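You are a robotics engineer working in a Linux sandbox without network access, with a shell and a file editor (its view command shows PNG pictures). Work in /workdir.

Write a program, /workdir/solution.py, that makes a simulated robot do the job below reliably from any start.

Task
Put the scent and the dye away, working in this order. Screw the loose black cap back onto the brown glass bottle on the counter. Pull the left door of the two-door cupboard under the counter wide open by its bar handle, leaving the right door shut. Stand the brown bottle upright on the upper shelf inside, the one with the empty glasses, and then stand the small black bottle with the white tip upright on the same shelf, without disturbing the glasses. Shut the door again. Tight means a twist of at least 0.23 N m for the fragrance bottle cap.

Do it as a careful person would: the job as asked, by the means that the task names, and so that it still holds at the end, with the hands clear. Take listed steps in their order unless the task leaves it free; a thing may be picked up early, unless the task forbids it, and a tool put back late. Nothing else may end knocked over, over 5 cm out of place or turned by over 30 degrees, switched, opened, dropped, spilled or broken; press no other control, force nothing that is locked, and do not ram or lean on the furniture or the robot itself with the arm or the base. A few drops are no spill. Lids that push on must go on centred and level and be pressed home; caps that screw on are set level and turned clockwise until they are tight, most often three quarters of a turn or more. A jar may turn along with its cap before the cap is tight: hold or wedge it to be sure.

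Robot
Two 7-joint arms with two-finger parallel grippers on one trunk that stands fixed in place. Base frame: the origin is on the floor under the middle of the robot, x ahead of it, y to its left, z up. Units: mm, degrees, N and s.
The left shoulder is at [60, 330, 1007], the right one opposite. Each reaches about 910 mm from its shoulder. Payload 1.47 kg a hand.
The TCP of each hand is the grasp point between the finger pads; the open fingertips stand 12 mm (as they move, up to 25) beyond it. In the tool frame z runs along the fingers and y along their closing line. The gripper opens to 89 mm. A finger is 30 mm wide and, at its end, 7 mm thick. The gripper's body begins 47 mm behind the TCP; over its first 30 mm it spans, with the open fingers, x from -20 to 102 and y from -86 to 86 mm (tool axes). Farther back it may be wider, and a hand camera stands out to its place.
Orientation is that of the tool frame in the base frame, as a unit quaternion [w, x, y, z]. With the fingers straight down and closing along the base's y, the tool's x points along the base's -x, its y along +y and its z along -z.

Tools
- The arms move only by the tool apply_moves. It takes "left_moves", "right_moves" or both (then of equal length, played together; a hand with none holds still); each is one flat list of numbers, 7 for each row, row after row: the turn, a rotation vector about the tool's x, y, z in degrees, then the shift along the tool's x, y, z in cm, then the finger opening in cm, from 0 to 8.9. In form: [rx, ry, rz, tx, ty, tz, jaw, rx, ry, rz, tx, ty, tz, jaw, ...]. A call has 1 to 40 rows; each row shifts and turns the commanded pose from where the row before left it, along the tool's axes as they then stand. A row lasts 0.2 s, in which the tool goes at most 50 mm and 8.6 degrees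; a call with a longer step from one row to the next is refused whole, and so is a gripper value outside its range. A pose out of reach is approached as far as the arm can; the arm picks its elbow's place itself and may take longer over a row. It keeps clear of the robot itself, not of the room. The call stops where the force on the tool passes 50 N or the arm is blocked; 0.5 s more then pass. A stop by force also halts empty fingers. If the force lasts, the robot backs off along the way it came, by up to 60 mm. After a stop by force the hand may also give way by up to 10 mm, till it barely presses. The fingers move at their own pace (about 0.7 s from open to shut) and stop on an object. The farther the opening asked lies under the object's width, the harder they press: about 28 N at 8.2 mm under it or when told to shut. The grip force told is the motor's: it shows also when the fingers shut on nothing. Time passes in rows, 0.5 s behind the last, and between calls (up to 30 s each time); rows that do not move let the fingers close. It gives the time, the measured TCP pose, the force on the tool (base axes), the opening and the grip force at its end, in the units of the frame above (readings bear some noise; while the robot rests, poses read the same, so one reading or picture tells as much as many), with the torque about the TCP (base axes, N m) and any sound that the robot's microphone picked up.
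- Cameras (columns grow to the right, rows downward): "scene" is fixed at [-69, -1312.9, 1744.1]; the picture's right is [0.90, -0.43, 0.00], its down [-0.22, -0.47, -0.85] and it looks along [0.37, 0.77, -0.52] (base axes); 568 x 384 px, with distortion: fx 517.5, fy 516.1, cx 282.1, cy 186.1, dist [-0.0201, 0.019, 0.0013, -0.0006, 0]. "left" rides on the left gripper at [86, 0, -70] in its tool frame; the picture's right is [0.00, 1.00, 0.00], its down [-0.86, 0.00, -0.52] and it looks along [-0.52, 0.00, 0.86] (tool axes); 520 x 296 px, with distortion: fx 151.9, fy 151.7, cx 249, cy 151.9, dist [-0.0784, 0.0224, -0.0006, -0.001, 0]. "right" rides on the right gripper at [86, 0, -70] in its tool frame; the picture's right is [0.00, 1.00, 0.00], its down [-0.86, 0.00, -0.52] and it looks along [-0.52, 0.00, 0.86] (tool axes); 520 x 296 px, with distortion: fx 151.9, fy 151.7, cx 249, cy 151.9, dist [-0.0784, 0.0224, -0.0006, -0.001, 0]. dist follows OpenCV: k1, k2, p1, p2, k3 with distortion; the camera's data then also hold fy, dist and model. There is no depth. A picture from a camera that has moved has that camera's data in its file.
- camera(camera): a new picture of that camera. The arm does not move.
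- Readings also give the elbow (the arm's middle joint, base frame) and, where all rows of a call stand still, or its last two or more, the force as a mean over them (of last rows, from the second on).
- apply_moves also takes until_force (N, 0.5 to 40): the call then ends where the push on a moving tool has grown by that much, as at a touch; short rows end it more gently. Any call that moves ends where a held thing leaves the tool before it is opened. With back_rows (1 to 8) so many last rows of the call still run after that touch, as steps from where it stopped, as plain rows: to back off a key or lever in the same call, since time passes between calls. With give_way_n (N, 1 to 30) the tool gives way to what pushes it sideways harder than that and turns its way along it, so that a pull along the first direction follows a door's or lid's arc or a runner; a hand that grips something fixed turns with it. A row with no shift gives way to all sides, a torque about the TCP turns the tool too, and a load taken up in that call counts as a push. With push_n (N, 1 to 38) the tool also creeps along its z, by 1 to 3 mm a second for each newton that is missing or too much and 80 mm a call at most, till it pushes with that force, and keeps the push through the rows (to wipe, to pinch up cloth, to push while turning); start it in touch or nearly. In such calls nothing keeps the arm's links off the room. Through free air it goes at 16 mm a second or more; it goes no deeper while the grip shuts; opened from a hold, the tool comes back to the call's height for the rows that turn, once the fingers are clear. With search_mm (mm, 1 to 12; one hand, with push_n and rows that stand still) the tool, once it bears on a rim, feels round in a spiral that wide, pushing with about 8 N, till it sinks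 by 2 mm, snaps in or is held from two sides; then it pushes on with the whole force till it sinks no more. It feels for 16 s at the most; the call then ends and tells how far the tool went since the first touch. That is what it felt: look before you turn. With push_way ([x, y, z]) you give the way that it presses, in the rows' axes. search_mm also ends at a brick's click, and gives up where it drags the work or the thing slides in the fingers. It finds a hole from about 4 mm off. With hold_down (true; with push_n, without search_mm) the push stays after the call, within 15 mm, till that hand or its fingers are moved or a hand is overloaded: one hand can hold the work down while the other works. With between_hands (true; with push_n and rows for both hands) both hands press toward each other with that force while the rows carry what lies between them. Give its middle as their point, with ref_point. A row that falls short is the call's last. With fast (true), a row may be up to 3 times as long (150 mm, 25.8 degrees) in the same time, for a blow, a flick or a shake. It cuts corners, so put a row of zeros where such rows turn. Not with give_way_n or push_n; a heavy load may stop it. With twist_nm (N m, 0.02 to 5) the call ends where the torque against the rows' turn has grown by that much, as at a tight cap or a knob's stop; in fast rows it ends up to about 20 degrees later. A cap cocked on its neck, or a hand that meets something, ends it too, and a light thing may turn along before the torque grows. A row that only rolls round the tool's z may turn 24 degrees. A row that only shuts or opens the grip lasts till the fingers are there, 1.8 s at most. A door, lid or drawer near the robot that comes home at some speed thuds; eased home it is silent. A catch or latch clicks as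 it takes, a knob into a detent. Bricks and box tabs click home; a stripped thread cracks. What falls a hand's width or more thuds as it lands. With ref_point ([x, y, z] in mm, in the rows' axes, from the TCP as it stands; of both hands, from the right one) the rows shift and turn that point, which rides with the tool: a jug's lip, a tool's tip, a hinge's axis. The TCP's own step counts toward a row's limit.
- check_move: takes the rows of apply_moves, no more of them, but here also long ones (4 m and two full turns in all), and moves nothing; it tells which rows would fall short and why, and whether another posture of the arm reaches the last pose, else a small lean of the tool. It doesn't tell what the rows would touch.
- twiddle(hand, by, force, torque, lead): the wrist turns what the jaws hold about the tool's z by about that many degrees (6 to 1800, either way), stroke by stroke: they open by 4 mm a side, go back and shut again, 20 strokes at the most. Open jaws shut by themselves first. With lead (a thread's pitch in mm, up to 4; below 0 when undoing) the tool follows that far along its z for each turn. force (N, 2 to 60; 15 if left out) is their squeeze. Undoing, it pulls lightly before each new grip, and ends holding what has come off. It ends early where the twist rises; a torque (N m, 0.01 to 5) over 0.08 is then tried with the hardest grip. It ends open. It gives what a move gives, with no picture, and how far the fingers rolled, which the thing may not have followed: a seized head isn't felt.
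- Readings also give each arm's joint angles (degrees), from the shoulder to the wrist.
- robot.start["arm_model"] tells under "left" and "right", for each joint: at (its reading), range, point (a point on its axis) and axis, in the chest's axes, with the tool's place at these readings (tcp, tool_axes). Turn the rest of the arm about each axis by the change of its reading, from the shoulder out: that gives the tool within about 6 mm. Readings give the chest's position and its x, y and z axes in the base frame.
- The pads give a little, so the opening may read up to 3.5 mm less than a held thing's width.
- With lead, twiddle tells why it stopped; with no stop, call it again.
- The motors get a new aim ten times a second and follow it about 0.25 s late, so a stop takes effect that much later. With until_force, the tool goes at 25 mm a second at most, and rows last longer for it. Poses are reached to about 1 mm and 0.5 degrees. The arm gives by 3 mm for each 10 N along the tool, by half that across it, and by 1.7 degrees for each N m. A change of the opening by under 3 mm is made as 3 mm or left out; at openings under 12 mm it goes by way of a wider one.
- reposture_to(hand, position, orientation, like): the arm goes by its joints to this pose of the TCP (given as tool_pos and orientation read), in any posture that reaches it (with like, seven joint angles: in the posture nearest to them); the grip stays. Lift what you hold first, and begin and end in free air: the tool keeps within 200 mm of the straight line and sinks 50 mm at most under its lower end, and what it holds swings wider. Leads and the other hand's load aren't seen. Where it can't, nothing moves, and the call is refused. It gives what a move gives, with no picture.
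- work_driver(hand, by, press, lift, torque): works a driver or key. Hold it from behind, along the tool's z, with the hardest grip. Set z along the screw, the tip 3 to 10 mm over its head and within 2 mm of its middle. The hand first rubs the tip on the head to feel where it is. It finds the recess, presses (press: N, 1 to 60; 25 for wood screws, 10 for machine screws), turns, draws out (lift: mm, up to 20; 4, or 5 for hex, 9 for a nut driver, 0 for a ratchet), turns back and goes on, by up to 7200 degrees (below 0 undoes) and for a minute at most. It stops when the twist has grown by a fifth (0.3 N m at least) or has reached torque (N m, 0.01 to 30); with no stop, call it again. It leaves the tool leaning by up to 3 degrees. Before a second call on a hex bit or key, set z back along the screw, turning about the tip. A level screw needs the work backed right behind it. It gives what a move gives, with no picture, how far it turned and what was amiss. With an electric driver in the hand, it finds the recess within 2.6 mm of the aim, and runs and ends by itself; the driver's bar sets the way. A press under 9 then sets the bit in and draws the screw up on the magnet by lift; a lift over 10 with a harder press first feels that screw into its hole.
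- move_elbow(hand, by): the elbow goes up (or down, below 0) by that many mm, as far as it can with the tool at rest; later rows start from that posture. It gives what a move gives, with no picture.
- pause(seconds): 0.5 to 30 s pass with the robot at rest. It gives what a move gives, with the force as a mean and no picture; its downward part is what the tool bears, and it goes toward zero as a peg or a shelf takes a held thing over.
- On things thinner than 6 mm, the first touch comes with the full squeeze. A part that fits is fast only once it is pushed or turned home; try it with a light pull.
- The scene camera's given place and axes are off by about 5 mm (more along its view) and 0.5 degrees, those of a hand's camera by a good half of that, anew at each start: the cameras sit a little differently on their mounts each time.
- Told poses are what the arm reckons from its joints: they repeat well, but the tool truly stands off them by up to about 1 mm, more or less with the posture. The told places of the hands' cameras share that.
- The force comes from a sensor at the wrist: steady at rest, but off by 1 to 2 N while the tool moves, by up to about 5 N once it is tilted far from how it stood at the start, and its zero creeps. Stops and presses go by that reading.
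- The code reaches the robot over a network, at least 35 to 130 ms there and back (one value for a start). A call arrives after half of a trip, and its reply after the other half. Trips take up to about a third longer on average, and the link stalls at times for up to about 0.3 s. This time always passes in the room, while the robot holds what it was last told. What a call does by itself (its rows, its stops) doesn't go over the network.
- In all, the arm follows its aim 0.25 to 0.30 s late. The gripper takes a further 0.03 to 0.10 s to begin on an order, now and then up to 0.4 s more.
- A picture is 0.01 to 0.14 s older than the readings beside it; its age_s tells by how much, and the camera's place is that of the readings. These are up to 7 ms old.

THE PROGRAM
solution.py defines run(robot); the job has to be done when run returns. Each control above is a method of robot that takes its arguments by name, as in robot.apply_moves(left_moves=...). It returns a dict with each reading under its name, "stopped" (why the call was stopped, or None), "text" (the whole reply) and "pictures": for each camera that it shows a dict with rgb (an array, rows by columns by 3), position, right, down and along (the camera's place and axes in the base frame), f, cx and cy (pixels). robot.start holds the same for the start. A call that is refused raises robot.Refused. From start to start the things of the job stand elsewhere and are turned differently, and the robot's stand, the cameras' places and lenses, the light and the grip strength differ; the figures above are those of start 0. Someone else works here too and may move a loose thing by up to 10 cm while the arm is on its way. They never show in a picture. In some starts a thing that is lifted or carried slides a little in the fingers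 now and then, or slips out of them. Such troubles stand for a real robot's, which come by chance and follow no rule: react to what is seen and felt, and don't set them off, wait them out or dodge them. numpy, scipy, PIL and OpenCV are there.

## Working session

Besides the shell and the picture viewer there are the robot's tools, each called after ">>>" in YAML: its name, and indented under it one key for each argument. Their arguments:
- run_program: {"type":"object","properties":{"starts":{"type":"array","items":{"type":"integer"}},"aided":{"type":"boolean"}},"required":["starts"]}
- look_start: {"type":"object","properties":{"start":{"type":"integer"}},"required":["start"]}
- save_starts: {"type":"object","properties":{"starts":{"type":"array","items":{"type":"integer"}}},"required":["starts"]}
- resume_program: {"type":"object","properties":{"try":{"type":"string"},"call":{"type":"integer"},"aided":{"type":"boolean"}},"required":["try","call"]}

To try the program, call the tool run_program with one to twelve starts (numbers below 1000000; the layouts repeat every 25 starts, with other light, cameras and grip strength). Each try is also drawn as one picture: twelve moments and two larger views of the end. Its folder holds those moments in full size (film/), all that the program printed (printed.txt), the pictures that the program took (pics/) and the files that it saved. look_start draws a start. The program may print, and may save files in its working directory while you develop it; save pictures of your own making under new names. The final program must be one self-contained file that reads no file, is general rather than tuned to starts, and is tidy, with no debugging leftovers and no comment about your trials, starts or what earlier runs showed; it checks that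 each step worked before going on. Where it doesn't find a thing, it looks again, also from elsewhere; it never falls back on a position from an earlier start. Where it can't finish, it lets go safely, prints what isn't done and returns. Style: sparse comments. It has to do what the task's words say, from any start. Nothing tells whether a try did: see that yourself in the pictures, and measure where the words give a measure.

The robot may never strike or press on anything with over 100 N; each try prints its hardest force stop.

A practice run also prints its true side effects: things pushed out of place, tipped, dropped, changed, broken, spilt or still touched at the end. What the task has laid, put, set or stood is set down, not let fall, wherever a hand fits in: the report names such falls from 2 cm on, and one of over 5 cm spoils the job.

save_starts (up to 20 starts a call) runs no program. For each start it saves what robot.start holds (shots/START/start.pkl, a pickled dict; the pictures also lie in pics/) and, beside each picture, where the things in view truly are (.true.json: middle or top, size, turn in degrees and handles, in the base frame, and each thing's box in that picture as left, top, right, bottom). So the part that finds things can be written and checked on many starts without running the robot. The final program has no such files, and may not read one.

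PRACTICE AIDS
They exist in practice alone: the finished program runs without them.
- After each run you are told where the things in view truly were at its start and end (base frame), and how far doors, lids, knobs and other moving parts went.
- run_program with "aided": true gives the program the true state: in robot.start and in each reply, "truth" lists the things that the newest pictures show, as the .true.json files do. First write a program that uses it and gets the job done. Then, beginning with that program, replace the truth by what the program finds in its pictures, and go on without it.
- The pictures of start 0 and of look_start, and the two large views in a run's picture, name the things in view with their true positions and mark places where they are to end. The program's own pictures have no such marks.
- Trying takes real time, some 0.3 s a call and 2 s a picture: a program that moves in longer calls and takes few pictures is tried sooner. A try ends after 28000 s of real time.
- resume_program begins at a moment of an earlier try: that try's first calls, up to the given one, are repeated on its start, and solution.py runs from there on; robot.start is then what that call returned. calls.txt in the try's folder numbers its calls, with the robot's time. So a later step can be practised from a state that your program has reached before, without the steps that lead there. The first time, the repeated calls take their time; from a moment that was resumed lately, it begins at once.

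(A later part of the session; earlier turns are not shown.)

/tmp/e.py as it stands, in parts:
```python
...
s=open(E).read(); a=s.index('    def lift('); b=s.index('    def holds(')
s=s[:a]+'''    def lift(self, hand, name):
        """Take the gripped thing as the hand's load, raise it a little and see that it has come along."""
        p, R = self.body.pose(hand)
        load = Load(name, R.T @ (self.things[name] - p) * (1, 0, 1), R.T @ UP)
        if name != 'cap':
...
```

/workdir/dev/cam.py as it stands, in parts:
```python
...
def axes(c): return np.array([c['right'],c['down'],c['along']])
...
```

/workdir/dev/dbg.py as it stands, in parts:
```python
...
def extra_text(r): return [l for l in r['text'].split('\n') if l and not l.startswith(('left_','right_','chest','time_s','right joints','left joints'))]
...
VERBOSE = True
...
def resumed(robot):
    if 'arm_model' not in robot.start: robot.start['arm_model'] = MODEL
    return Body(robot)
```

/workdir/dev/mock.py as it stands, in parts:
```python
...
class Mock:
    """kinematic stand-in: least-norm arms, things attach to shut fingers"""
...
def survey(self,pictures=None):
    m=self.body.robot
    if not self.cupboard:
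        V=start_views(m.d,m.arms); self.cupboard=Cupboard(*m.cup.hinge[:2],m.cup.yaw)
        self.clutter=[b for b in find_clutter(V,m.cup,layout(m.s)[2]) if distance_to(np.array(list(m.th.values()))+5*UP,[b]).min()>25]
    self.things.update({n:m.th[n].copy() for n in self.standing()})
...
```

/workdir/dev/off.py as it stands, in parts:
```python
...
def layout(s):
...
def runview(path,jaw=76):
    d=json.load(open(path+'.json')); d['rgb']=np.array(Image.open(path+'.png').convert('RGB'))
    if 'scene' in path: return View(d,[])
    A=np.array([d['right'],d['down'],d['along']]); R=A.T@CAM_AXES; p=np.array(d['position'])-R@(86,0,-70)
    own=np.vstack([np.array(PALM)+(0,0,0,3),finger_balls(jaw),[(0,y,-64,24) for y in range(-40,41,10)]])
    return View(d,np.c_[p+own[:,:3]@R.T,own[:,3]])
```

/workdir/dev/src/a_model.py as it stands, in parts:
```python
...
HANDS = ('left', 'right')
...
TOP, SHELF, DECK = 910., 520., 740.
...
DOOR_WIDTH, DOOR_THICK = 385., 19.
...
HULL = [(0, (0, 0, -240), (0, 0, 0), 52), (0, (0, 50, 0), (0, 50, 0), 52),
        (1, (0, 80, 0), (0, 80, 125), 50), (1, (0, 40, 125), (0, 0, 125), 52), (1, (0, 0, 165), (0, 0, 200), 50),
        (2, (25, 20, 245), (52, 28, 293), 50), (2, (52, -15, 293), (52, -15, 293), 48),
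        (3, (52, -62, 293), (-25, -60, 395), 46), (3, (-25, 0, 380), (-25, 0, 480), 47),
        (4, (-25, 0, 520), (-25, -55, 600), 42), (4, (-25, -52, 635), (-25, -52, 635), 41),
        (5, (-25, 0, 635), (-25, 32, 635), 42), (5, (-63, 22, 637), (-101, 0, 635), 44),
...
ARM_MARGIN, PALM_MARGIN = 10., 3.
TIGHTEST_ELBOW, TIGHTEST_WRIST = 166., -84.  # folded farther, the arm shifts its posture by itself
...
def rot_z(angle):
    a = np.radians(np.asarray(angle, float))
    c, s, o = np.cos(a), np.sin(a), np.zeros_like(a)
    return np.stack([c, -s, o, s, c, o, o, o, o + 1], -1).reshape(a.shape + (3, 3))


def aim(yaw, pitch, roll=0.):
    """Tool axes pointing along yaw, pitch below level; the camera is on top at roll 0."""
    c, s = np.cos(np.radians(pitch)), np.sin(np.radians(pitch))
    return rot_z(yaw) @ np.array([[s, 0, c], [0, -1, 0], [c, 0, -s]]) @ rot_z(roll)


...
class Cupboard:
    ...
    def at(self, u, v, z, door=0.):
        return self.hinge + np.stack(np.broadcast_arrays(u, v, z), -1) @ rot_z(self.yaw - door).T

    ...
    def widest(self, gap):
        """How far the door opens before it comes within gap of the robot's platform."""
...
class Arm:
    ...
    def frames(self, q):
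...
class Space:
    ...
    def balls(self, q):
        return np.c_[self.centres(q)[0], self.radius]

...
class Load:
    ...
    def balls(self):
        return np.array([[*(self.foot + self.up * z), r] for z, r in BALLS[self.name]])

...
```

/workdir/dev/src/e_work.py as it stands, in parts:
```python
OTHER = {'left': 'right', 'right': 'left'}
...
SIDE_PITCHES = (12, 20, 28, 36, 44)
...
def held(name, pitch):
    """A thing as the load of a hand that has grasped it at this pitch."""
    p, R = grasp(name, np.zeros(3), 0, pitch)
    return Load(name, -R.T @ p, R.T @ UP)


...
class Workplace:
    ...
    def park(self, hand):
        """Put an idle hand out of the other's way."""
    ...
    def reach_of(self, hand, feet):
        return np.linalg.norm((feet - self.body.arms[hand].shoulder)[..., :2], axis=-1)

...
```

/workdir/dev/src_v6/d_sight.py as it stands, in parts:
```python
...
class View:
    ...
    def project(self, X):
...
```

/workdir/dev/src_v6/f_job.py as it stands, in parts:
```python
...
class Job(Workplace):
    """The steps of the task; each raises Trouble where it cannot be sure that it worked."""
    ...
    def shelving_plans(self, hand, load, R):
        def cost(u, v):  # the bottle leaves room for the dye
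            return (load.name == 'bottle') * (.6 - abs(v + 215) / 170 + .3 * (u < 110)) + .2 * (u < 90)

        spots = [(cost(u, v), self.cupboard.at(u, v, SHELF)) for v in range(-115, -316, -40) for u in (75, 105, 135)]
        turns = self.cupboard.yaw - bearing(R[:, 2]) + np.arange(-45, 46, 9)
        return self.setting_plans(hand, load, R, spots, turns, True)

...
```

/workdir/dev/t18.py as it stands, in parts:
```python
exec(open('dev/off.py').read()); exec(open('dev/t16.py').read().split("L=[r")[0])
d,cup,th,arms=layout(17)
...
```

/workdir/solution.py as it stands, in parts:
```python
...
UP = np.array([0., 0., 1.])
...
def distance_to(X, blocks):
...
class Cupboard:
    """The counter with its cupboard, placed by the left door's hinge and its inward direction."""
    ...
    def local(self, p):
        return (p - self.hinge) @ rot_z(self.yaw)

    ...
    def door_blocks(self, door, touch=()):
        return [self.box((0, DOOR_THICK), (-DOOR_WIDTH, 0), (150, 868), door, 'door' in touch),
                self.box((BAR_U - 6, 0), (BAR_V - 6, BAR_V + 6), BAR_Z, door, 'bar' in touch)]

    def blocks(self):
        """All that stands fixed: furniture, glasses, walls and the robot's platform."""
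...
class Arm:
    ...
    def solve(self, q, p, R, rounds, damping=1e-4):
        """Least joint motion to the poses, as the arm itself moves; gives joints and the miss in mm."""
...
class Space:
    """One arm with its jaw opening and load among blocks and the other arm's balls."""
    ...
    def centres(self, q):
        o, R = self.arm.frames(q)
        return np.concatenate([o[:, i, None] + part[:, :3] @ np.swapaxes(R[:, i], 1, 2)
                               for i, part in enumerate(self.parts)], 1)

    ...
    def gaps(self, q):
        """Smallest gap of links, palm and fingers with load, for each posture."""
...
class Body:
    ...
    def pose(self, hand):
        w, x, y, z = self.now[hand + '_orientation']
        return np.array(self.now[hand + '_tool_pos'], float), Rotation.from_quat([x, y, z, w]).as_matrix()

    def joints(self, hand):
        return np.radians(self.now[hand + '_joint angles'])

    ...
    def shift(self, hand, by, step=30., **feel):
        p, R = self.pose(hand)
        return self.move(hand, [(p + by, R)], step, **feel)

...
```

```bash
cd /workdir; sed -n '172,190p' runs/056_start317/calls.txt | cut -c1-200; grep -n "survey\|> right to the handle\|to set the" runs/056_start317/log.txt | cut -c1-220; awk '/to the handle/{f=1} f' runs/056_start317/log.txt | head -22 | cut -c1-220
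```

```text
172 350.6 s apply_moves
173 353.7 s apply_moves
174 357.2 s apply_moves
175 358.0 s apply_moves
176 365.9 s apply_moves
177 367.8 s apply_moves
178 369.2 s apply_moves
1:   survey (array([ 630.6, -391.5,    0. ]), -44.9) {'bottle': [436.7, -823.6], 'dye': [669.5, -642.5], 'cap': [407.1, -733.1]}
23:  > right to set the bottle down n306 cost 4.5 lead True tag [ 511. -625.  910.] q [-32.  21.  25. 106. -68.  87. 128.] dev 0.6
103:  > right to set the bottle down n343 cost 5.2 lead True tag [ 535. -537.  910.] q [-44.   9.  23.  94.  -4.  79. 108.] dev 0.8
120:  > right to the handle n43 cost 2.7 lead False tag [-45.   0. 180.  20.  20. 765.   0.] q [-29.  20.  35. 151. -84.  82. -12.] dev 0.8
163:  > right to set the bottle down n25 cost 3.6 lead True tag [ 467. -671.  520.] q [ -68.   85.   45.  139. -152.  114.  153.] dev 2.0
196:  > right to set the dye down n13 cost 3.9 lead True tag [ 523. -615.  520.] q [ -63.   86.   45.  137. -156.  111.  149.] dev 1.9
  > right to the handle n43 cost 2.7 lead False tag [-45.   0. 180.  20.  20. 765.   0.] q [-29.  20.  35. 151. -84.  82. -12.] dev 0.8
   #99 t194.1 apply_ r1  p[358.1, -506.2, 804.9] F[0.0, 0.1, -0.1] T[-0.01, 0.03, -0.02] w41.5/0 
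   #100 t195.9 apply_ r6  p[358.4, -609.7, 765.8] F[-0.3, 1.6, -0.4] T[-0.02, 0.04, 0.0] w41.5/0 
   #101 t197.2 apply_ r1  p[362.8, -607.8, 767.2] F[4.9, 2.7, 0.2] T[0.11, -0.04, 0.0] w11.2/25 
   #102 t201.9 apply_ r20  p[405.8, -127.2, 768.6] F[3.1, -4.4, -1.0] T[-0.07, -0.03, -0.15] w11.2/25 
   #103 t204.0 apply_ r1  p[404.2, -128.0, 768.6] F[0.0, 0.0, -0.1] T[-0.01, 0.02, 0.0] w42.0/0 
   #104 t205.2 apply_ r3  p[405.8, -59.0, 791.9] F[0.2, 0.0, -0.1] T[-0.01, 0.03, -0.03] w42.0/0 
   #105 t224.0 apply_ r5  p[406.5, -53.7, 813.2] F[-0.2, 0.1, -0.7] T[-0.07, 0.01, 0.04] w76.0/0 
   #106 t225.0 repost r  dev 3.7 p[408.6, -51.1, 827.5] F[0.0, 0.1, -0.4] T[-0.05, 0.03, -0.02] w76.0/0 
   #107 t226.5 apply_ r4  p[420.9, -58.0, 848.2] F[-0.1, 0.2, -0.2] T[-0.04, 0.01, 0.0] w76.0/0 
   #108 t227.7 repost r  dev 4.2 p[447.4, -80.8, 869.6] F[0.1, 0.0, -0.3] T[-0.04, 0.02, -0.02] w76.0/0 
   #109 t229.2 apply_ r4  p[476.3, -109.8, 893.3] F[0.1, 0.2, -0.2] T[-0.03, 0.03, -0.02] w76.0/0 
   #110 t230.2 repost r  dev 4.8 p[500.9, -141.7, 918.1] F[0.1, -0.2, -0.4] T[-0.05, 0.03, -0.01] w76.0/0 
   #111 t231.7 apply_ r4  p[522.2, -176.9, 944.6] F[0.0, 0.3, -0.1] T[-0.01, 0.02, -0.01] w76.0/0 
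   #112 t232.7 repost r  dev 4.8 p[539.7, -214.5, 971.8] F[-0.2, 0.1, 0.0] T[-0.01, 0.02, 0.01] w76.0/0 
   #113 t234.2 apply_ r4  p[551.4, -254.5, 998.8] F[0.0, 0.0, -0.2] T[-0.03, 0.03, 0.0] w76.0/0 
   #114 t235.2 repost r  dev 4.6 p[558.6, -295.8, 1027.7] F[0.2, 0.1, -0.4] T[-0.04, 0.04, -0.02] w76.0/0 
   #115 t237.3 apply_ r7  p[562.7, -377.4, 1081.8] F[0.0, -0.1, -0.2] T[-0.02, 0.04, -0.01] w76.0/0 
   #116 t238.2 repost r  dev 4.8 p[563.0, -402.1, 1086.2] F[-0.1, 0.2, -0.2] T[-0.03, 0.01, 0.01] w76.0/0 
   #117 t239.9 apply_ r5  p[559.8, -429.7, 1080.0] F[0.2, 0.2, 0.0] T[-0.01, 0.03, -0.02] w76.0/0 
   #118 t240.9 repost r  dev 5.0 p[556.9, -451.6, 1078.1] F[0.1, -0.2, -0.4] T[-0.03, 0.06, -0.02] w76.0/0 
   #119 t242.8 apply_ r6  p[547.5, -485.9, 1081.4] F[0.3, 0.3, -0.1] T[-0.03, 0.05, -0.04] w76.0/0 
```

View /workdir/runs/056_start317/film.png

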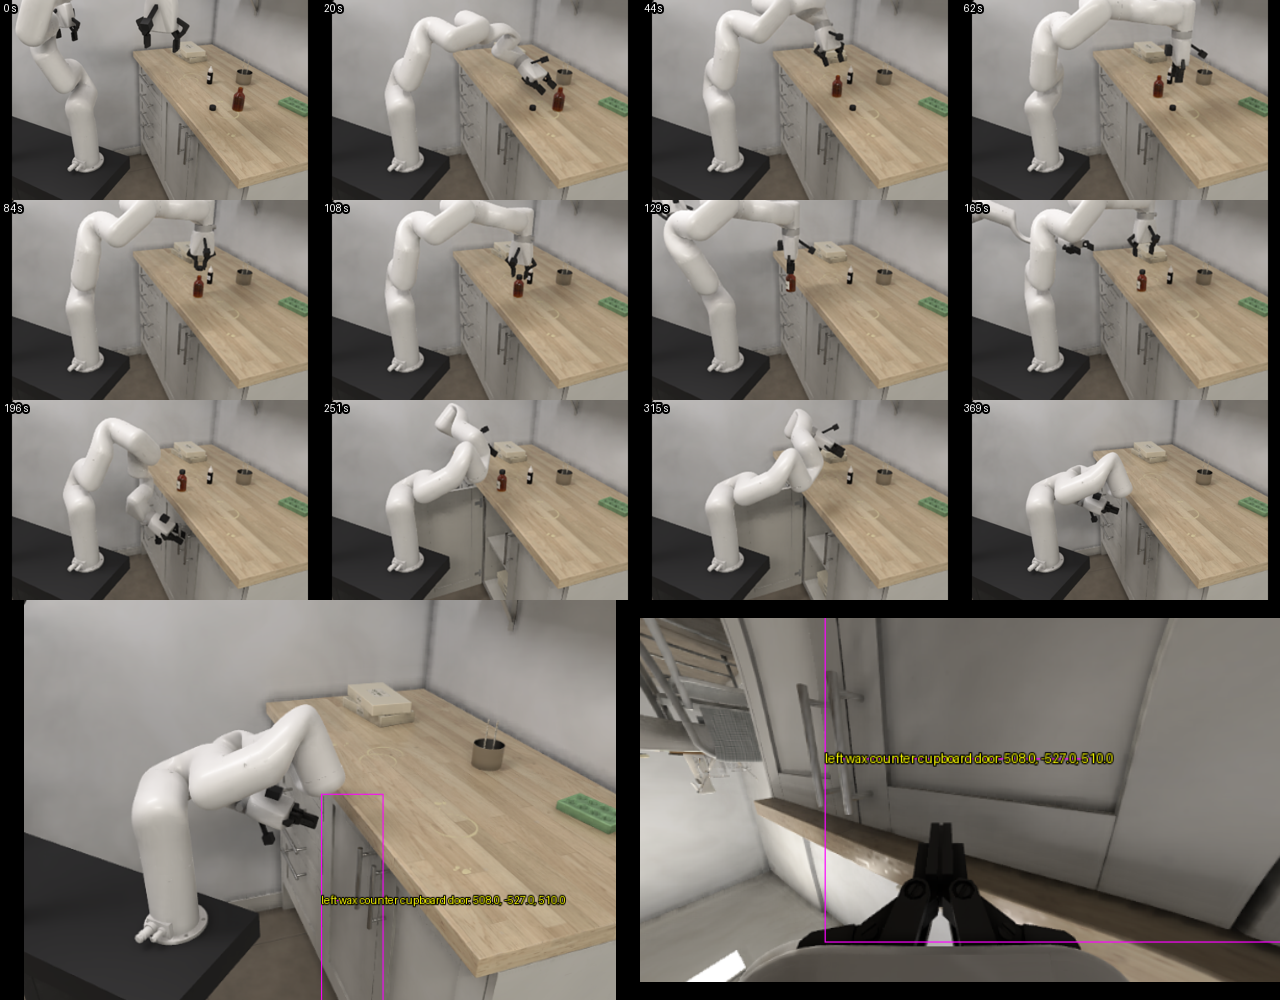

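```bash
cd /workdir; cp solution.py dev/clean_057pre.py; cat > dev/e17.py <<'EOF'
def run(robot):
    b = resumed(robot); a = b.arms['right']; h = 'right'
    global VERBOSE; VERBOSE = False
    cup = Cupboard(638, -384, -45); bl = cup.blocks() + cup.door_blocks(86.2); sp = Space(a, 28, [])
    def show():
        q = b.joints(h); X = sp.centres(q); dd = np.array([distance_to(X, [k])[0] - sp.radius for k in bl])[:, 8:]
        print(b.pose(h)[0].round(), np.degrees(q).round(1), 'elbow', b.now['right_elbow'], 'self', sp.gaps(q)[0, 0].round(), b.now['stopped'], [l[:90] for l in extra_text(b.now) if 'lean' in l])
        for k in np.argsort(dd.min(1))[:3]:
            i = dd[k].argmin(); print('     block', k, 'link', sp.link[8 + i], 'gap', dd[k, i].round(1), 'ball', cup.local(X[0, 8 + i]).round(), X[0, 8 + i].round(), sp.radius[8 + i])
    show()
    free = b.joints(h)
    for k in range(7):
        p, R = b.pose(h)
        free = a.solve(free, p - 5 * UP, R, 5)[0][0]
        st = b.shift(h, -5 * UP, 4, until_force=4.)
        show(); print('   pred', np.degrees(free).round(1))
        if st: break
    b.robot.camera(camera='scene'); b.robot.camera(camera='left')
EOF
dev/mk.sh dev/dbg.py dev/e17.py; cat dev/mk.sh
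```

```text
2200 solution.py
#!/bin/bash
# usage: mk.sh [extra files]
cd /workdir; cat dev/src/*.py "$@" > solution.py; python3 -c "import runpy; runpy.run_path('solution.py')['run']" && wc -l solution.py; python3 -m pyflakes solution.py 2>/dev/null | head
```

>>> resume_program:
  try: "056_start317"
  call: 165

```text
start 317: the program ran to its end; ended at 342 s after 5 calls; force stops 0; side effects: dye red is still touched; picture: runs/057_start317/film.png
truly, at the start (base frame, mm): lemon fragrance bottle middle [468.0, -823.0, 960.0], turned 115.0 degrees; left wax counter cupboard door middle [508.0, -527.0, 510.0], turned to 0.0 degrees (shut 0.0, open 94.0); dye bottle middle [678.0, -636.0, 954.0], turned -135.0 degrees; fragrance bottle cap middle [417.0, -728.0, 919.0], turned -135.0 degrees
truly, at the end (base frame, mm): lemon fragrance bottle middle [466.0, -669.0, 569.0], turned -144.0 degrees; left wax counter cupboard door middle [486.0, -265.0, 510.0], turned to 85.7 degrees (shut 0.0, open 94.0); dye bottle middle [517.0, -611.0, 564.0], turned -119.0 degrees; dropper cap middle [516.0, -611.0, 599.0], turned -119.0 degrees; fragrance bottle cap middle [466.0, -669.0, 615.0], turned -25.0 degrees; candle glass middle [653.0, -747.0, 565.0], turned 65.0 degrees; candle glass middle [738.0, -676.0, 565.0], turned 45.0 degrees; candle glass middle [576.0, -839.0, 565.0], turned 85.0 degrees; candle glass middle [370.0, -860.0, 565.0], turned 5.0 degrees; candle glass middle [484.0, -917.0, 565.0], turned 105.0 degrees; soy wax slab middle [618.0, -627.0, 258.0], turned -131.0 degrees; right wax counter cupboard door middle [235.0, -800.0, 510.0], turned to 0.0 degrees (shut 0.0, open 94.0); candle glass middle [778.0, -848.0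, 565.0], turned -135.0 degrees; candle glass middle [672.0, -954.0, 565.0], turned -135.0 degrees; soy wax slab middle [614.0, -631.0, 222.0], turned -134.0 degrees; candle glass middle [293.0, -952.0, 565.0], turned 25.0 degrees
truly, parts that move: left wax counter cupboard door turns from 0 (shut) to 94 (open) degrees: 0 at the start, 0 to 87.4 on the way, 85.7 at the end; right wax counter cupboard door turns from 0 (shut) to 94 (open) degrees: 0 at the start, 0 to 0 on the way, 0 at the end; top wax counter drawer slides from 0 (shut) to 475 (open) mm: 0 at the start, 0 to 0 on the way, 0 at the end
[ 523. -613.  588.] [ -71.2   82.1   43.7  118.4 -161.8   86.   139.3] elbow [189.0, -597.9, 1010.0] self 78.0 None []
     block 0 link 3 gap 2.8 ball [-100. -391.  909.] [ 291. -590.  909.] 57.0
     block 4 link 3 gap 29.7 ball [-112. -446.  881.] [ 243. -620.  881.] 56.0
     block 5 link 7 gap 45.4 ball [  87. -263.  572.] [ 513. -631.  572.] 7.0
[ 523. -613.  583.] [ -70.8   82.7   43.3  117.5 -162.1   85.8  139.5] elbow [191.1, -597.1, 1006.0] self 78.0 None []
     block 0 link 3 gap 2.0 ball [ -99. -390.  905.] [ 292. -590.  905.] 57.0
     block 4 link 3 gap 27.2 ball [-112. -445.  877.] [ 244. -619.  877.] 56.0
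     block 5 link 7 gap 40.8 ball [  88. -263.  568.] [ 514. -632.  568.] 7.0
   pred [ -70.9   82.7   43.3  117.7 -162.1   85.9  139.4]
[ 525. -617.  583.] [ -70.6   82.9   43.   116.8 -162.4   85.6  139.7] elbow [192.0, -597.3, 1005.1] self 78.0 None ['the right forearm leant on something, up to 34 N']
     block 0 link 3 gap 1.0 ball [ -98. -390.  904.] [ 293. -591.  904.] 57.0
     block 4 link 3 gap 26.0 ball [-111. -445.  876.] [ 245. -620.  876.] 56.0
     block 5 link 7 gap 39.3 ball [  91. -265.  566.] [ 515. -636.  566.] 7.0
   pred [ -70.5   83.4   42.9  116.9 -162.5   85.8  139.7]
[ 517. -611.  587.] [ -70.8   81.9   42.8  119.4 -162.3   87.5  140.8] elbow [191.0, -596.9, 1010.0] self 78.0 stopped in row 2 (right hand): the arm was blocked (forearm on something outside); the commanded pose is now the measured one ['the right forearm leant on something, up to 58 N']
     block 0 link 3 gap 5.2 ball [-102. -390.  907.] [ 290. -587.  907.] 57.0
     block 4 link 3 gap 30.8 ball [-114. -445.  880.] [ 243. -618.  880.] 56.0
     block 5 link 7 gap 44.3 ball [  81. -266.  571.] [ 507. -629.  571.] 7.0
   pred [ -70.4   83.6   42.8  116.3 -162.8   85.7  139.8]
```

```bash
cd /workdir; cat > dev/t19.py <<'EOF'
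exec(open('dev/off.py').read())
d,cup,th,arms=layout(17); a=arms['right']; print(cup.hinge,cup.yaw)
from scipy.spatial import ConvexHull
def report(qd,door):
    q=np.radians(qd); o,R=a.frames(q); bl=cup.blocks()+cup.door_blocks(door)
    def world(link,x): return o[0,link]+ (np.array(x,float)+a.shoulder-a.points[link])@R[0,link].T
    print(qd)
    for link in (2,3,4,5):
        caps=[(np.array(A,float),np.array(B,float),r) for l,A,B,r in HULL if l==link]
        ends=[(x,r) for A,B,r in caps for x in (A,B)]
        best=(1e9,)
        for A,B,r in caps:
            X=np.linspace(A,B,20); W=world(link,X)
            for k,b in enumerate(bl):
                dd=distance_to(W,[b])-r
                if dd.min()<best[0]: best=(round(float(dd.min()),1),k,X[dd.argmin()].round(),cup.local(W[dd.argmin()]).round())
        cv=(1e9,)
        for A,ra in ends:
            for B,rb in ends:
                X=np.linspace(A,B,20); W=world(link,X); r=np.linspace(ra,rb,20)
                for k,b in enumerate(bl):
                    dd=distance_to(W,[b])-r
                    if dd.min()<cv[0]: cv=(round(float(dd.min()),1),k,X[dd.argmin()].round(),cup.local(W[dd.argmin()]).round())
        print(' link',link,'caps',best,'convex',cv,'dir u in link',(R[0,link].T@rot_z(cup.yaw)[:,0]).round(2))
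report([-70.8,82.7,43.3,117.5,-162.1,85.8,139.5],86)
report([-70.6,82.9,43.0,116.8,-162.4,85.6,139.7],86)
report([23.2,77.7,-6.3,130.1,57.4,-78.0,29.0],86.2)
print(a.points-a.shoulder, a.axes)
EOF
python3 dev/t19.py
```

```text
[ 638. -384.    0.] -45
[-70.8, 82.7, 43.3, 117.5, -162.1, 85.8, 139.5]
 link 2 caps (107.2, 0, array([ 52., -15., 293.]), array([-169., -477.,  996.])) convex (107.2, 0, array([ 52., -15., 293.]), array([-169., -477.,  996.])) dir u in link [0.4 0.2 0.9]
 link 3 caps (11.2, 0, array([-25.,   0., 396.]), array([ -98., -403.,  917.])) convex (11.2, 0, array([-25.,   0., 396.]), array([ -98., -403.,  917.])) dir u in link [-1.   0.2 -0.1]
 link 4 caps (32.5, 0, array([-25., -32., 566.]), array([ -94., -262.,  816.])) convex (32.5, 0, array([-25., -32., 566.]), array([ -94., -262.,  816.])) dir u in link [ 0.8 -0.5 -0.1]
 link 5 caps (98.5, 0, array([-25.,   0., 635.]), array([-116., -232.,  750.])) convex (98.5, 0, array([-25.,   0., 635.]), array([-116., -232.,  750.])) dir u in link [ 0.1 -0.5  0.8]
[-70.6, 82.9, 43.0, 116.8, -162.4, 85.6, 139.7]
 link 2 caps (106.3, 0, array([ 52., -15., 293.]), array([-169., -477.,  995.])) convex (106.3, 0, array([ 52., -15., 293.]), array([-169., -477.,  995.])) dir u in link [0.4 0.2 0.9]
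 link 3 caps (10.1, 0, array([-25.,   0., 396.]), array([ -97., -403.,  916.])) convex (10.1, 0, array([-25.,   0., 396.]), array([ -97., -403.,  916.])) dir u in link [-1.   0.2 -0.1]
 link 4 caps (32.7, 0, array([-25., -26., 558.]), array([ -94., -272.,  817.])) convex (32.7, 0, array([-25., -26., 558.]), array([ -94., -272.,  817.])) dir u in link [ 0.8 -0.5 -0.1]
 link 5 caps (99.3, 0, array([-25.,   0., 635.]), array([-114., -233.,  747.])) convex (99.3, 0, array([-25.,   0., 635.]), array([-114., -233.,  747.])) dir u in link [ 0.1 -0.5  0.8]
[23.2, 77.7, -6.3, 130.1, 57.4, -78.0, 29.0]
 link 2 caps (103.8, 15, array([ 52.,  28., 293.]), array([-357.,  -86., 1016.])) convex (103.8, 15, array([ 52.,  28., 293.]), array([-357.,  -86., 1016.])) dir u in link [ 0.2 -0.9  0.4]
 link 3 caps (2.2, 15, array([-25.,   0., 396.]), array([-310.,  -83.,  892.])) convex (2.2, 15, array([-25.,   0., 396.]), array([-310.,  -83.,  892.])) dir u in link [-0.4 -0.9 -0.1]
 link 4 caps (28.7, 12, array([-25., -52., 635.]), array([-325., -240.,  705.])) convex (28.7, 12, array([-25., -52., 635.]), array([-325., -240.,  705.])) dir u in link [-1.  -0.2 -0.1]
 link 5 caps (53.7, 12, array([-25.,   0., 635.]), array([-334., -194.,  681.])) convex (53.7, 12, array([-25.,   0., 635.]), array([-334., -194.,  681.])) dir u in link [-0.3 -0.2  0.9]
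[[   0.     0.     0. ]
 [   0.     0.     0. ]
 [   0.1   -0.   293. ]
 [  52.5    0.   293. ]
 [ -25.    -0.1  635.5]
 [ -25.    -0.1  635.5]
 [-101.    -0.1  732.4]
 [-101.    -0.1  882.2]] [[ 0.  0.  1.]
 [ 0.  1.  0.]
 [ 0. -0.  1.]
 [-0.  1. -0.]
 [ 0.  0.  1.]
 [ 0.  1.  0.]
 [-0. -0.  1.]]
```

```bash
cd /workdir; ls runs/057_start317/pics; cat dev/t17.py; cat dev/crop.py
```

```text
205_scene.json
205_scene.png
206_left.json
206_left.png
exec(open('dev/off.py').read())
d,cup,th,arms=layout(17); a=arms['right']
q1=np.radians([23.2, 77.7, -6.3, 130.1, 57.4, -78.0, 29.0])
v=runview('runs/050_start23417/pics/187_scene'); K=4
im=cv2.resize(v.rgb.astype(np.uint8)[...,::-1].copy(),None,fx=K,fy=K,interpolation=cv2.INTER_CUBIC)
sp=Space(a,46,[]); B=sp.balls(q1)
col={2:(255,0,0),3:(0,0,255),4:(0,160,0),5:(255,0,255),6:(0,200,200)}
for b,l in zip(B,sp.link):
    if l in col:
        c=v.project(b[:3]); r=(b[3]-ARM_MARGIN)*v.lens[0,0]/((b[:3]-v.at)@v.axes[2])
        cv2.circle(im,tuple(((c+.5)*K).astype(int)),int(r*K),col[l],1,cv2.LINE_AA)
P=[cup.at(u,w,868,87.5) for u,w in ((0,0),(0,-385),(19,-385),(19,0))]
cv2.polylines(im,[((v.project(np.array(P))+.5)*K).astype(np.int32)],True,(0,255,255),1)
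cv2.imwrite('dev/a.png',im[140*K:384*K,190*K:500*K])
import sys,cv2,numpy as np
out,x0,y0,x1,y1,s,cols=sys.argv[1],*map(int,sys.argv[2:8])
ims=[cv2.resize(cv2.imread(f)[y0:y1,x0:x1],None,fx=s,fy=s,interpolation=cv2.INTER_CUBIC) for f in sys.argv[8:]]
ims=[(255*(i/255.)**.6).astype(np.uint8) for i in ims]
while len(ims)%cols: ims.append(ims[0]*0)
cv2.imwrite(out,np.vstack([np.hstack(ims[i:i+cols]) for i in range(0,len(ims),cols)]))
```

```bash
cd /workdir; cat > dev/t20.py <<'EOF'
exec(open('dev/off.py').read())
d,cup,th,arms=layout(17); a=arms['right']
q1=np.radians([-70.8,81.9,42.8,119.4,-162.3,87.5,140.8])
v=runview('runs/057_start317/pics/205_scene'); K=4
im=cv2.resize(v.rgb.astype(np.uint8)[...,::-1].copy(),None,fx=K,fy=K,interpolation=cv2.INTER_CUBIC)
raw=im.copy()
sp=Space(a,46,[]); B=sp.balls(q1)
col={2:(255,0,0),3:(0,0,255),4:(0,160,0),5:(255,0,255),6:(0,200,200)}
for b,l in zip(B,sp.link):
    if l in col:
        c=v.project(b[:3]); r=(b[3]-ARM_MARGIN)*v.lens[0,0]/((b[:3]-v.at)@v.axes[2])
        cv2.circle(im,tuple(((c+.5)*K).astype(int)),int(r*K),col[l],1,cv2.LINE_AA)
P=[cup.at(u,w,z) for u,w,z in ((-40,-100,910),(-40,-600,910),(-40,-600,870),(-40,-100,870))]
cv2.polylines(im,[((v.project(np.array(P))+.5)*K).astype(np.int32)],True,(0,255,255),1)
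cv2.imwrite('dev/a.png',np.hstack([x[110*K:350*K,200*K:400*K] for x in (raw,im)]))
EOF
python3 dev/t20.py
```

```text
(no output)
```

View /workdir/dev/a.png

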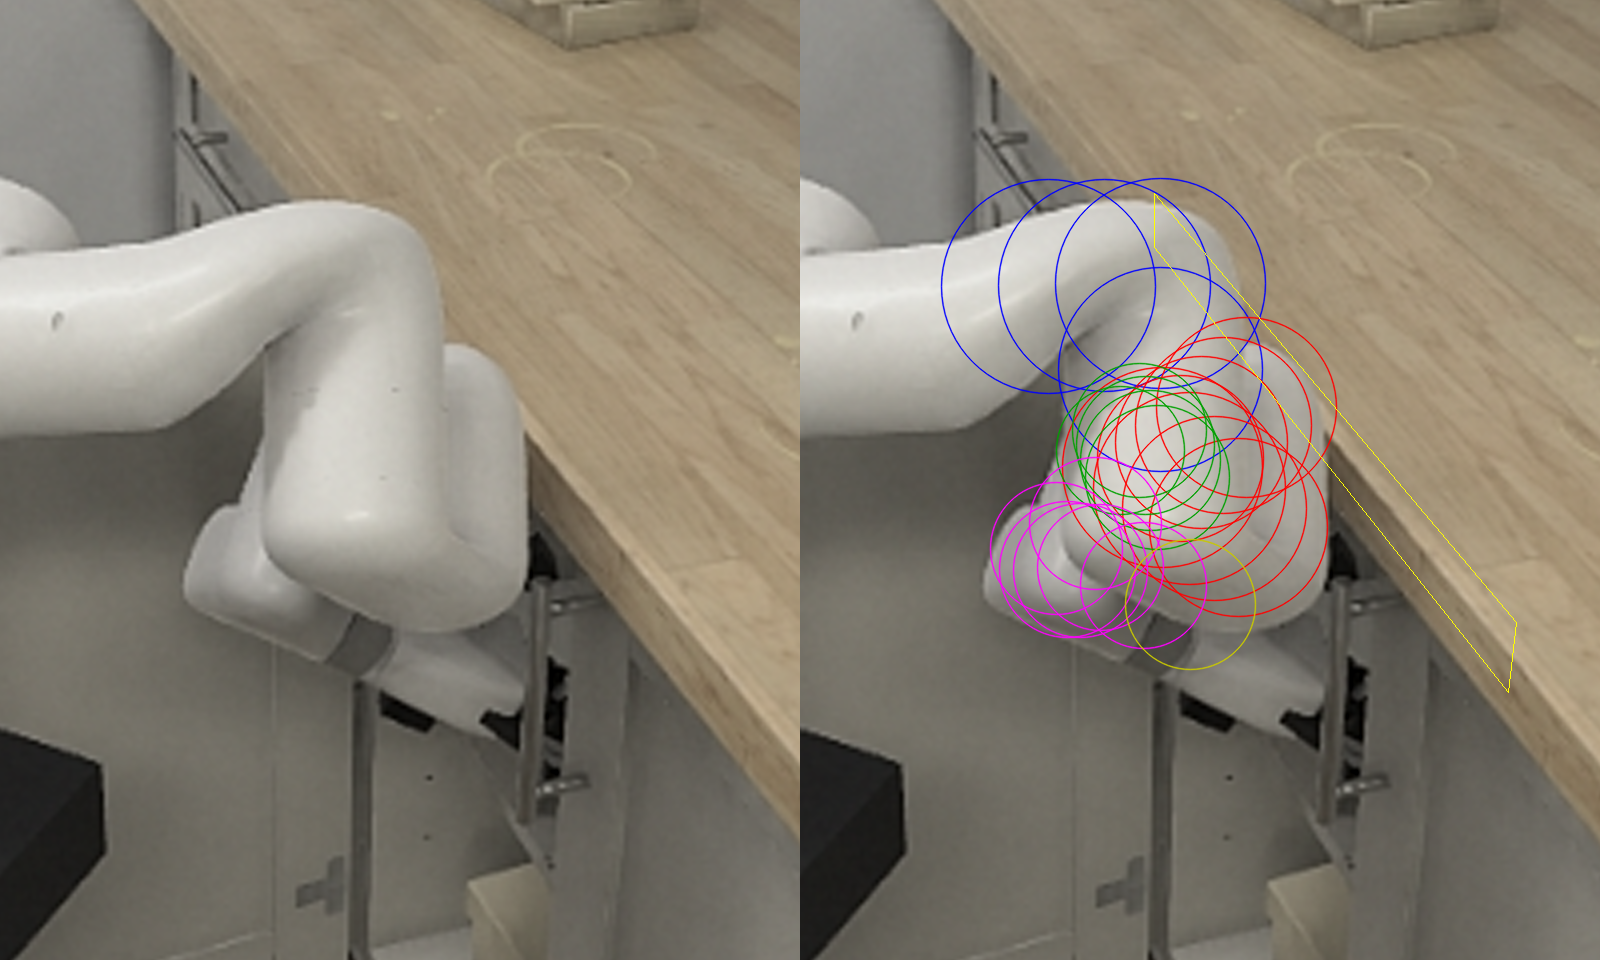

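```bash
cd /workdir; cat dev/mock.py | head -120
```

```text
exec(open('dev/off.py').read())
import types, traceback, os
class Refused(Exception): pass
class Mock:
    """kinematic stand-in: least-norm arms, things attach to shut fingers"""
    Refused=Refused
    def __init__(s,start,jitter=0):
        s.d,s.cup,s.th,s.arms=layout(start); s.start=s.d
        rng=np.random.default_rng(start+1000*jitter)
        if jitter:
            for n in s.th:
                for k in range(50):
                    f=s.th[n]+np.r_[rng.uniform(-1,1,2)*80,0]
                    if s.cup.bears(f,22) and all(np.linalg.norm(f-g)>62 for m,g in s.th.items() if m!=n) and s.cup.local(f)[0]<340: s.th[n]=f; break
        s.q={h:np.radians(s.d[h+'_joint angles']) for h in HANDS}; s.w={h:89. for h in HANDS}; s.held={h:None for h in HANDS}
        s.t=0; s.n=0; s.door=0; s.pics=0; s.notes=[]; s.capped=False; s.rep=0; s.maxdoor=0; s.gap=(99,0); s.lean=0
    def reply(s,stopped=None):
        r={'stopped':stopped,'text':'','time_s':round(s.t,1)}; s.n+=1
        for h in HANDS:
            (p,),(R,)=s.arms[h].poses(s.q[h]); x,y,z,w=Rotation.from_matrix(R).as_quat()
            r.update({h+'_tool_pos':p.round(1).tolist(),h+'_orientation':[w,x,y,z],h+'_joint angles':np.degrees(s.q[h]).round(1).tolist(),h+'_gripper_width':s.w[h],h+'_force':[0,0,s.fz(h)],h+'_wrist_torque':[0,0,getattr(s,'tq',0)],h+'_grip_force':0})
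        return r
    def fz(s,h):
        if not(s.held[h] and s.held[h][0]=='cap' and np.linalg.norm((s.th['cap']-s.th['bottle'])[:2])<8): return 0
        z=s.th['cap'][2]-TOP-90
        if z<1.1: s.seated=True
        return 4 if z<-1.5 else -1.3 if z>1.5 and getattr(s,'seated',0) else 0
    def carry(s,h):
        (p,),(R,)=s.arms[h].poses(s.q[h])
        g=Space(s.arms[h],s.w[h],s.cup.blocks()+s.cup.door_blocks(s.door,['bar','door']),Space(s.arms[OTHER[h]],s.w[OTHER[h]],[]).balls(s.q[OTHER[h]])).gaps(s.q[h])[0]
        s.gap=min(s.gap,(round(float(g[:2].min()),1),s.n,int(g[:2].argmin())))
        if g[:2].min()<-8 and VERB:
            sp=Space(s.arms[h],s.w[h],[]); X=sp.centres(s.q[h]); bl=s.cup.blocks()+s.cup.door_blocks(s.door); dd=np.array([distance_to(X,[b])[0]-sp.radius for b in bl])[:,8:]; k,i=np.unravel_index(dd.argmin(),dd.shape); print("   HIT",s.n,g.round(),"block",k,"link",sp.link[8+i],dd.min().round(),np.degrees(s.q[h]).round())
        if s.held[h] and s.held[h][0]=='bar':
            s.door=(bearing((BAR_U, BAR_V)) - bearing(s.cup.local(p + 6 * R[:, 2])) + 90) % 360 - 90; s.maxdoor=max(s.maxdoor,s.door)
        elif not s.held[h] and s.w[h]==0:
            for x in (-15,15):
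                t=s.cup.local(p+R@(x,0,24.2)); a=(-bearing(t))%360-90
                if t[2]<868 and 120<np.hypot(*t[:2])<385 and s.door-8<a<s.door: s.door=max(a,0); s.firm=a<-.5
        elif s.held[h]:
            s.th[s.held[h][0]]=p+R@s.held[h][1]; s.lean=max(s.lean,np.degrees(np.arccos(min(1,(R@s.held[h][2])[2]))))
    def apply_moves(s,left_moves=None,right_moves=None,until_force=None,twist_nm=None,push_n=None):
        h='left' if left_moves else 'right'; rows=np.reshape(left_moves or right_moves,(-1,7)); a=s.arms[h]
        (p,),(R,)=a.poses(s.q[h]); s.t+=.6; stop=None
        for r in rows:
            roll=not r[[0,1,3,4,5]].any()
            assert np.linalg.norm(r[3:6])<=5 and np.linalg.norm(r[:3])<=(24 if roll else 8.6) and 0<=r[6]<=8.9,r
            p=p+R@r[3:6]*10; R=R@Rotation.from_rotvec(r[:3],degrees=True).as_matrix(); s.t+=.2
            q,miss=a.solve(s.q[h],p,R,6); s.q[h]=q[0]
            if miss[0]>3: s.notes.append(f'short{s.n}')
            if r[6]==0 and not s.held[h] and s.w[h]>0:
                s.t+=.5; s.w[h]=0
                for n,f in s.th.items():
                    if np.linalg.norm((p+24*R[:,2]*(n=='cap')-f)[:2])<14 and -5<p[2]-f[2]<125:
                        s.w[h]=28. if p[2]-f[2]>105 else 2*SIZE[n][0]-1; s.held[h]=(n,R.T@(f-p),R.T@UP)
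                if np.linalg.norm((p+6*R[:,2]-s.cup.at(BAR_U,BAR_V,0,s.door))[:2])<10 and p[2]<840: s.w[h]=11.6; s.held[h]=('bar',)
            elif r[6]>0: s.held[h]=None; s.w[h]=r[6]*10; s.tq=0
            s.carry(h)
            if until_force and getattr(s,'firm',0): stop='force'; s.firm=0; break
            if until_force and s.held[h]:
                n=s.held[h][0]
                if n=='bar': hit=s.door>s.cup.widest(-1)
                else:
                    f=s.th[n]; hit=f[2]<(SHELF if f[2]<700 else TOP+90 if n=='cap' and np.linalg.norm((f-s.th['bottle'])[:2])<8 else TOP)+1
                if hit: stop='force'; break
        if push_n: s.th.pop('cap'); s.held[h]=None; s.capped=True
        if twist_nm: stop='torque'; s.tq=.5
        return s.reply(stop)
    def reposture_to(s,hand,position,orientation,like):
        s.q[hand]=np.radians(like); s.t+=1.1; s.rep+=1; s.carry(hand); return s.reply()
    def pause(s,seconds): s.t+=seconds; return s.reply()
def survey(self,pictures=None):
    m=self.body.robot
    if not self.cupboard:
        V=start_views(m.d,m.arms); self.cupboard=Cupboard(*m.cup.hinge[:2],m.cup.yaw)
        self.clutter=[b for b in find_clutter(V,m.cup,layout(m.s)[2]) if distance_to(np.array(list(m.th.values()))+5*UP,[b]).min()>25]
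    self.things.update({n:m.th[n].copy() for n in self.standing()})
def look(self,hand,wanted,again=True): self.body.robot.pics+=1; return True
def see(self,hand): self.body.robot.pics+=1; return True
Job.survey,Job.look,Job.see_handles=survey,look,see
find_cupboard=lambda v:None
SLIP=float(os.environ.get('S',0))
class Eye:
    def __init__(s,j,h): s.j,s.h=j,h; j.body.robot.pics+=1
    def find_upright(s,*a): return np.zeros(3),1.
    def fit_outline(s,*a):
        L,m=s.j.load[s.h],s.j.body.robot; x=getattr(L,'x',np.zeros(4))
        if RNG.random()<SLIP*(.3 if not hasattr(L,'x') else 1):
            x=x+(RNG.uniform(2,8),RNG.uniform(0,8)*(L.gripped[1][0]>.3),0,0); f,u=L.slid(x); m.held[s.h]=(L.name,f,u); m.carry(s.h); m.notes.append(f'slip{x[0]:.0f}/{x[1]:.0f}')
        L.x=x; return x,1.
Job.view=lambda self,h,pictures=None: Eye(self,h)
_att=Job.attempt; _app=Job.approach; _fetch=Job.fetch
def attempt(self,action,*a):
    m=self.body.robot; t=m.t; r=_att(self,action,*a); m.notes.append(f'[{m.t-t:.0f}]'); return r
def approach(self,plans,purpose):
    m=self.body.robot; t=m.t; p=_app(self,plans,purpose)
    if VERB: print(f'   {p.hand} {purpose} n{len(plans)} cost {p.cost:.1f} lead {bool(p.lead)} dt {m.t-t:.0f} tag {np.round(p.tag) if p.tag is not None else ""} q {np.degrees(p.joints[0]).round()} #{m.n}')
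    if p.cost>4: m.notes.append(f'{purpose}:{p.cost:.1f}')
    return p
def fetch(self,name,merit):
    _fetch(self,name,merit); self.body.robot.notes.append(f'fetch-{name}')
Job.attempt,Job.approach,Job.fetch=attempt,approach,fetch
VERB=os.environ.get('V'); JIT=int(os.environ.get('J',0))
for st in map(int,sys.argv[1:]):
    m=Mock(st,JIT); m.s=st; t=time.time()
    import io,contextlib
    buf=io.StringIO()
    try:
        with contextlib.redirect_stdout(sys.stdout if VERB else buf): run(m)
    except Exception: traceback.print_exc()
    print(st,buf.getvalue().replace('\n',' '),f'sim {m.t:.0f} calls {m.n} rep {m.rep} pics {m.pics} door {m.maxdoor:.0f}/{m.door:.0f} gap {m.gap} lean {m.lean:.0f} cpu {time.time()-t:.0f}',*m.notes[:22],flush=True)
```

```bash
cd /workdir; cat > dev/t21.py <<'EOF'
# shelving plans per layout: link gaps
src=open('dev/mock.py').read().split('for st in map')[0]; exec(src)
import os
if os.environ.get('W'): TIGHTEST_WRIST=float(os.environ['W'])
for st in map(int,sys.argv[1:]):
    m=Mock(st); m.s=st; j=Job(m); j.survey(); j.door=min(j.cupboard.widest(-6),87.4); j.things={}
    hands=sorted(HANDS, key=lambda hand: j.reach_of(hand, j.cupboard.at(0, -DOOR_WIDTH, 0)))
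    hand=hands[0]; j.park(OTHER[hand]); print('layout',st,hand,'yaw',j.cupboard.yaw,'door',j.door)
    for name in ('bottle','dye'):
        for pitch in SIDE_PITCHES:
            P=j.shelving_plans(hand,held(name,pitch),aim(0,pitch))
            G=np.array([np.min([s.gaps(q)[0] for s,q in zip(p.spaces,p.joints)],0) for p in P])
            if len(P):
                b=np.argsort(-G[:,0])[0]
                print(f'  {name} {pitch} n{len(P)} best cost {P[0].cost:.1f} gaps {G[0].round()} {j.cupboard.local(P[0].tag)[:2].round()} q {np.degrees(P[0].joints[6]).round()}| roomiest {G[b].round()} cost {P[b].cost:.1f} {j.cupboard.local(P[b].tag)[:2].round()} q {np.degrees(P[b].joints[6]).round()}')
            else: print('  ',name,pitch,'none')
        j.things['bottle']=j.cupboard.at(90,-315,SHELF)
EOF
export OMP_NUM_THREADS=1 OPENBLAS_NUM_THREADS=1; (python3 dev/t21.py 17 > /tmp/a.txt &  W=-95 python3 dev/t21.py 17 > /tmp/b.txt; wait); cat /tmp/a.txt /tmp/b.txt
```

```text
layout 17 right yaw -45 door 87.4
  bottle 12 n7 best cost 6.2 gaps [ 6. 28.  8.] [  75. -315.] q [   7.   81.  -23.  109. -122.   62. -160.]| roomiest [14.  7.  2.] cost 7.8 [  75. -195.] q [-72. 109.  24.  82. -71. -59. -19.]
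  bottle 20 n13 best cost 5.3 gaps [17. 18. 24.] [ 105. -115.] q [  10.   77.  -23.  101. -158.   57. -159.]| roomiest [26. 20. 24.] cost 5.8 [ 105. -155.] q [  -5.   72.  -11.  105. -155.   62. -172.]
  bottle 28 n16 best cost 5.1 gaps [34. 45. 23.] [  75. -275.] q [   4.   71.  -24.  113. -143.   47. -158.]| roomiest [34. 45. 23.] cost 5.1 [  75. -275.] q [   4.   71.  -24.  113. -143.   47. -158.]
  bottle 36 n23 best cost 5.3 gaps [16. 45. 22.] [ 105. -115.] q [  5.  86. -18.  98.  25. -47.  22.]| roomiest [21. 52. 22.] cost 5.8 [  75. -195.] q [  -0.   65.  -19.  110. -164.   43. -161.]
  bottle 44 n40 best cost 4.9 gaps [15. 46. 22.] [ 135. -115.] q [  2.  81. -20.  96.  16. -35.  25.]| roomiest [23. 57. 22.] cost 5.4 [ 105. -195.] q [  3.  80. -23. 108.  17. -41.  34.]
  dye 12 n9 best cost 5.2 gaps [21. 24. 20.] [  75. -115.] q [   9.   79.  -17.  105. -153.   73. -163.]| roomiest [21. 27. 13.] cost 5.2 [  75. -235.] q [   5.   79.  -18.  111. -140.   72. -160.]
  dye 20 n10 best cost 5.0 gaps [29. 17. 19.] [ 105. -155.] q [   3.   75.  -17.  103. -152.   59. -166.]| roomiest [29. 17. 19.] cost 5.0 [ 105. -155.] q [   3.   75.  -17.  103. -152.   59. -166.]
  dye 28 n8 best cost 4.8 gaps [38. 32. 11.] [  75. -235.] q [   9.   72.  -25.  112. -150.   49. -155.]| roomiest [38. 32. 11.] cost 4.8 [  75. -235.] q [   9.   72.  -25.  112. -150.   49. -155.]
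  dye 36 n21 best cost 5.1 gaps [25. 49. 16.] [  75. -195.] q [   9.   70.  -26.  109. -164.   40. -151.]| roomiest [31. 48. 16.] cost 5.1 [  75. -115.] q [ -1.  84.  -7. 101.  28. -54.  11.]
  dye 44 n63 best cost 4.8 gaps [19. 54. 15.] [ 105. -155.] q [  6.  80. -20. 103.  26. -37.  27.]| roomiest [28. 56. 15.] cost 4.8 [  75. -155.] q [ 11.  82. -28. 111.   9. -45.  43.]
layout 17 right yaw -45 door 87.4
  bottle 12 n15 best cost 5.4 gaps [26. 28. 25.] [  75. -115.] q [   2.   77.  -12.  107. -157.   76. -167.]| roomiest [26. 28. 25.] cost 5.4 [  75. -115.] q [   2.   77.  -12.  107. -157.   76. -167.]
  bottle 20 n12 best cost 5.5 gaps [27. 37. 24.] [  75. -155.] q [   4.   72.  -15.  109. -151.   63. -166.]| roomiest [28. 37. 24.] cost 5.6 [  75. -275.] q [  -7.   71.  -12.  114. -142.   66. -168.]
  bottle 28 n13 best cost 5.1 gaps [22. 33. 23.] [ 105. -275.] q [  11.   77.  -33.  106. -142.   39. -151.]| roomiest [27. 45. 23.] cost 5.5 [  75. -195.] q [   6.   70.  -22.  112. -158.   53. -158.]
  bottle 36 n21 best cost 5.2 gaps [20. 48. 22.] [  75. -115.] q [  4.  84. -13. 103.  27. -52.  18.]| roomiest [23. 53. 22.] cost 5.6 [  75. -235.] q [  12.   72.  -31.  110. -157.   36. -146.]
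  bottle 44 n50 best cost 5.1 gaps [19. 56. 22.] [ 105. -115.] q [  5.  82. -27. 103.  -1. -43.  39.]| roomiest [29. 60. 22.] cost 5.2 [  75. -155.] q [  2.  77. -12. 108.  31. -43.  17.]
  dye 12 n14 best cost 5.2 gaps [26. 24. 20.] [  75. -115.] q [   3.   78.  -13.  106. -156.   75. -167.]| roomiest [26. 24. 20.] cost 5.2 [  75. -115.] q [   3.   78.  -13.  106. -156.   75. -167.]
  dye 20 n14 best cost 5.0 gaps [28. 35. 12.] [  75. -235.] q [   3.   74.  -18.  113. -146.   63. -161.]| roomiest [29. 33. 19.] cost 5.3 [  75. -115.] q [  -2.   72.  -10.  108. -162.   66. -171.]
  dye 28 n11 best cost 5.1 gaps [12. 24. 17.] [ 135. -155.] q [  15.   82.  -34.   94. -154.   37. -148.]| roomiest [18. 42. 17.] cost 5.7 [  75. -155.] q [-13.  90.   6.  94.  34. -69.  -3.]
  dye 36 n26 best cost 5.0 gaps [29. 49. 16.] [  75. -195.] q [  17.   74.  -33.  109. -165.   38. -142.]| roomiest [29. 49. 16.] cost 5.0 [  75. -195.] q [  17.   74.  -33.  109. -165.   38. -142.]
  dye 44 n36 best cost 4.6 gaps [24. 54. 15.] [ 105. -155.] q [  2.  80. -16. 103.  29. -38.  20.]| roomiest [26. 33. 11.] cost 5.1 [  75. -235.] q [  4.  79. -21. 114.  27. -42.  34.]
```

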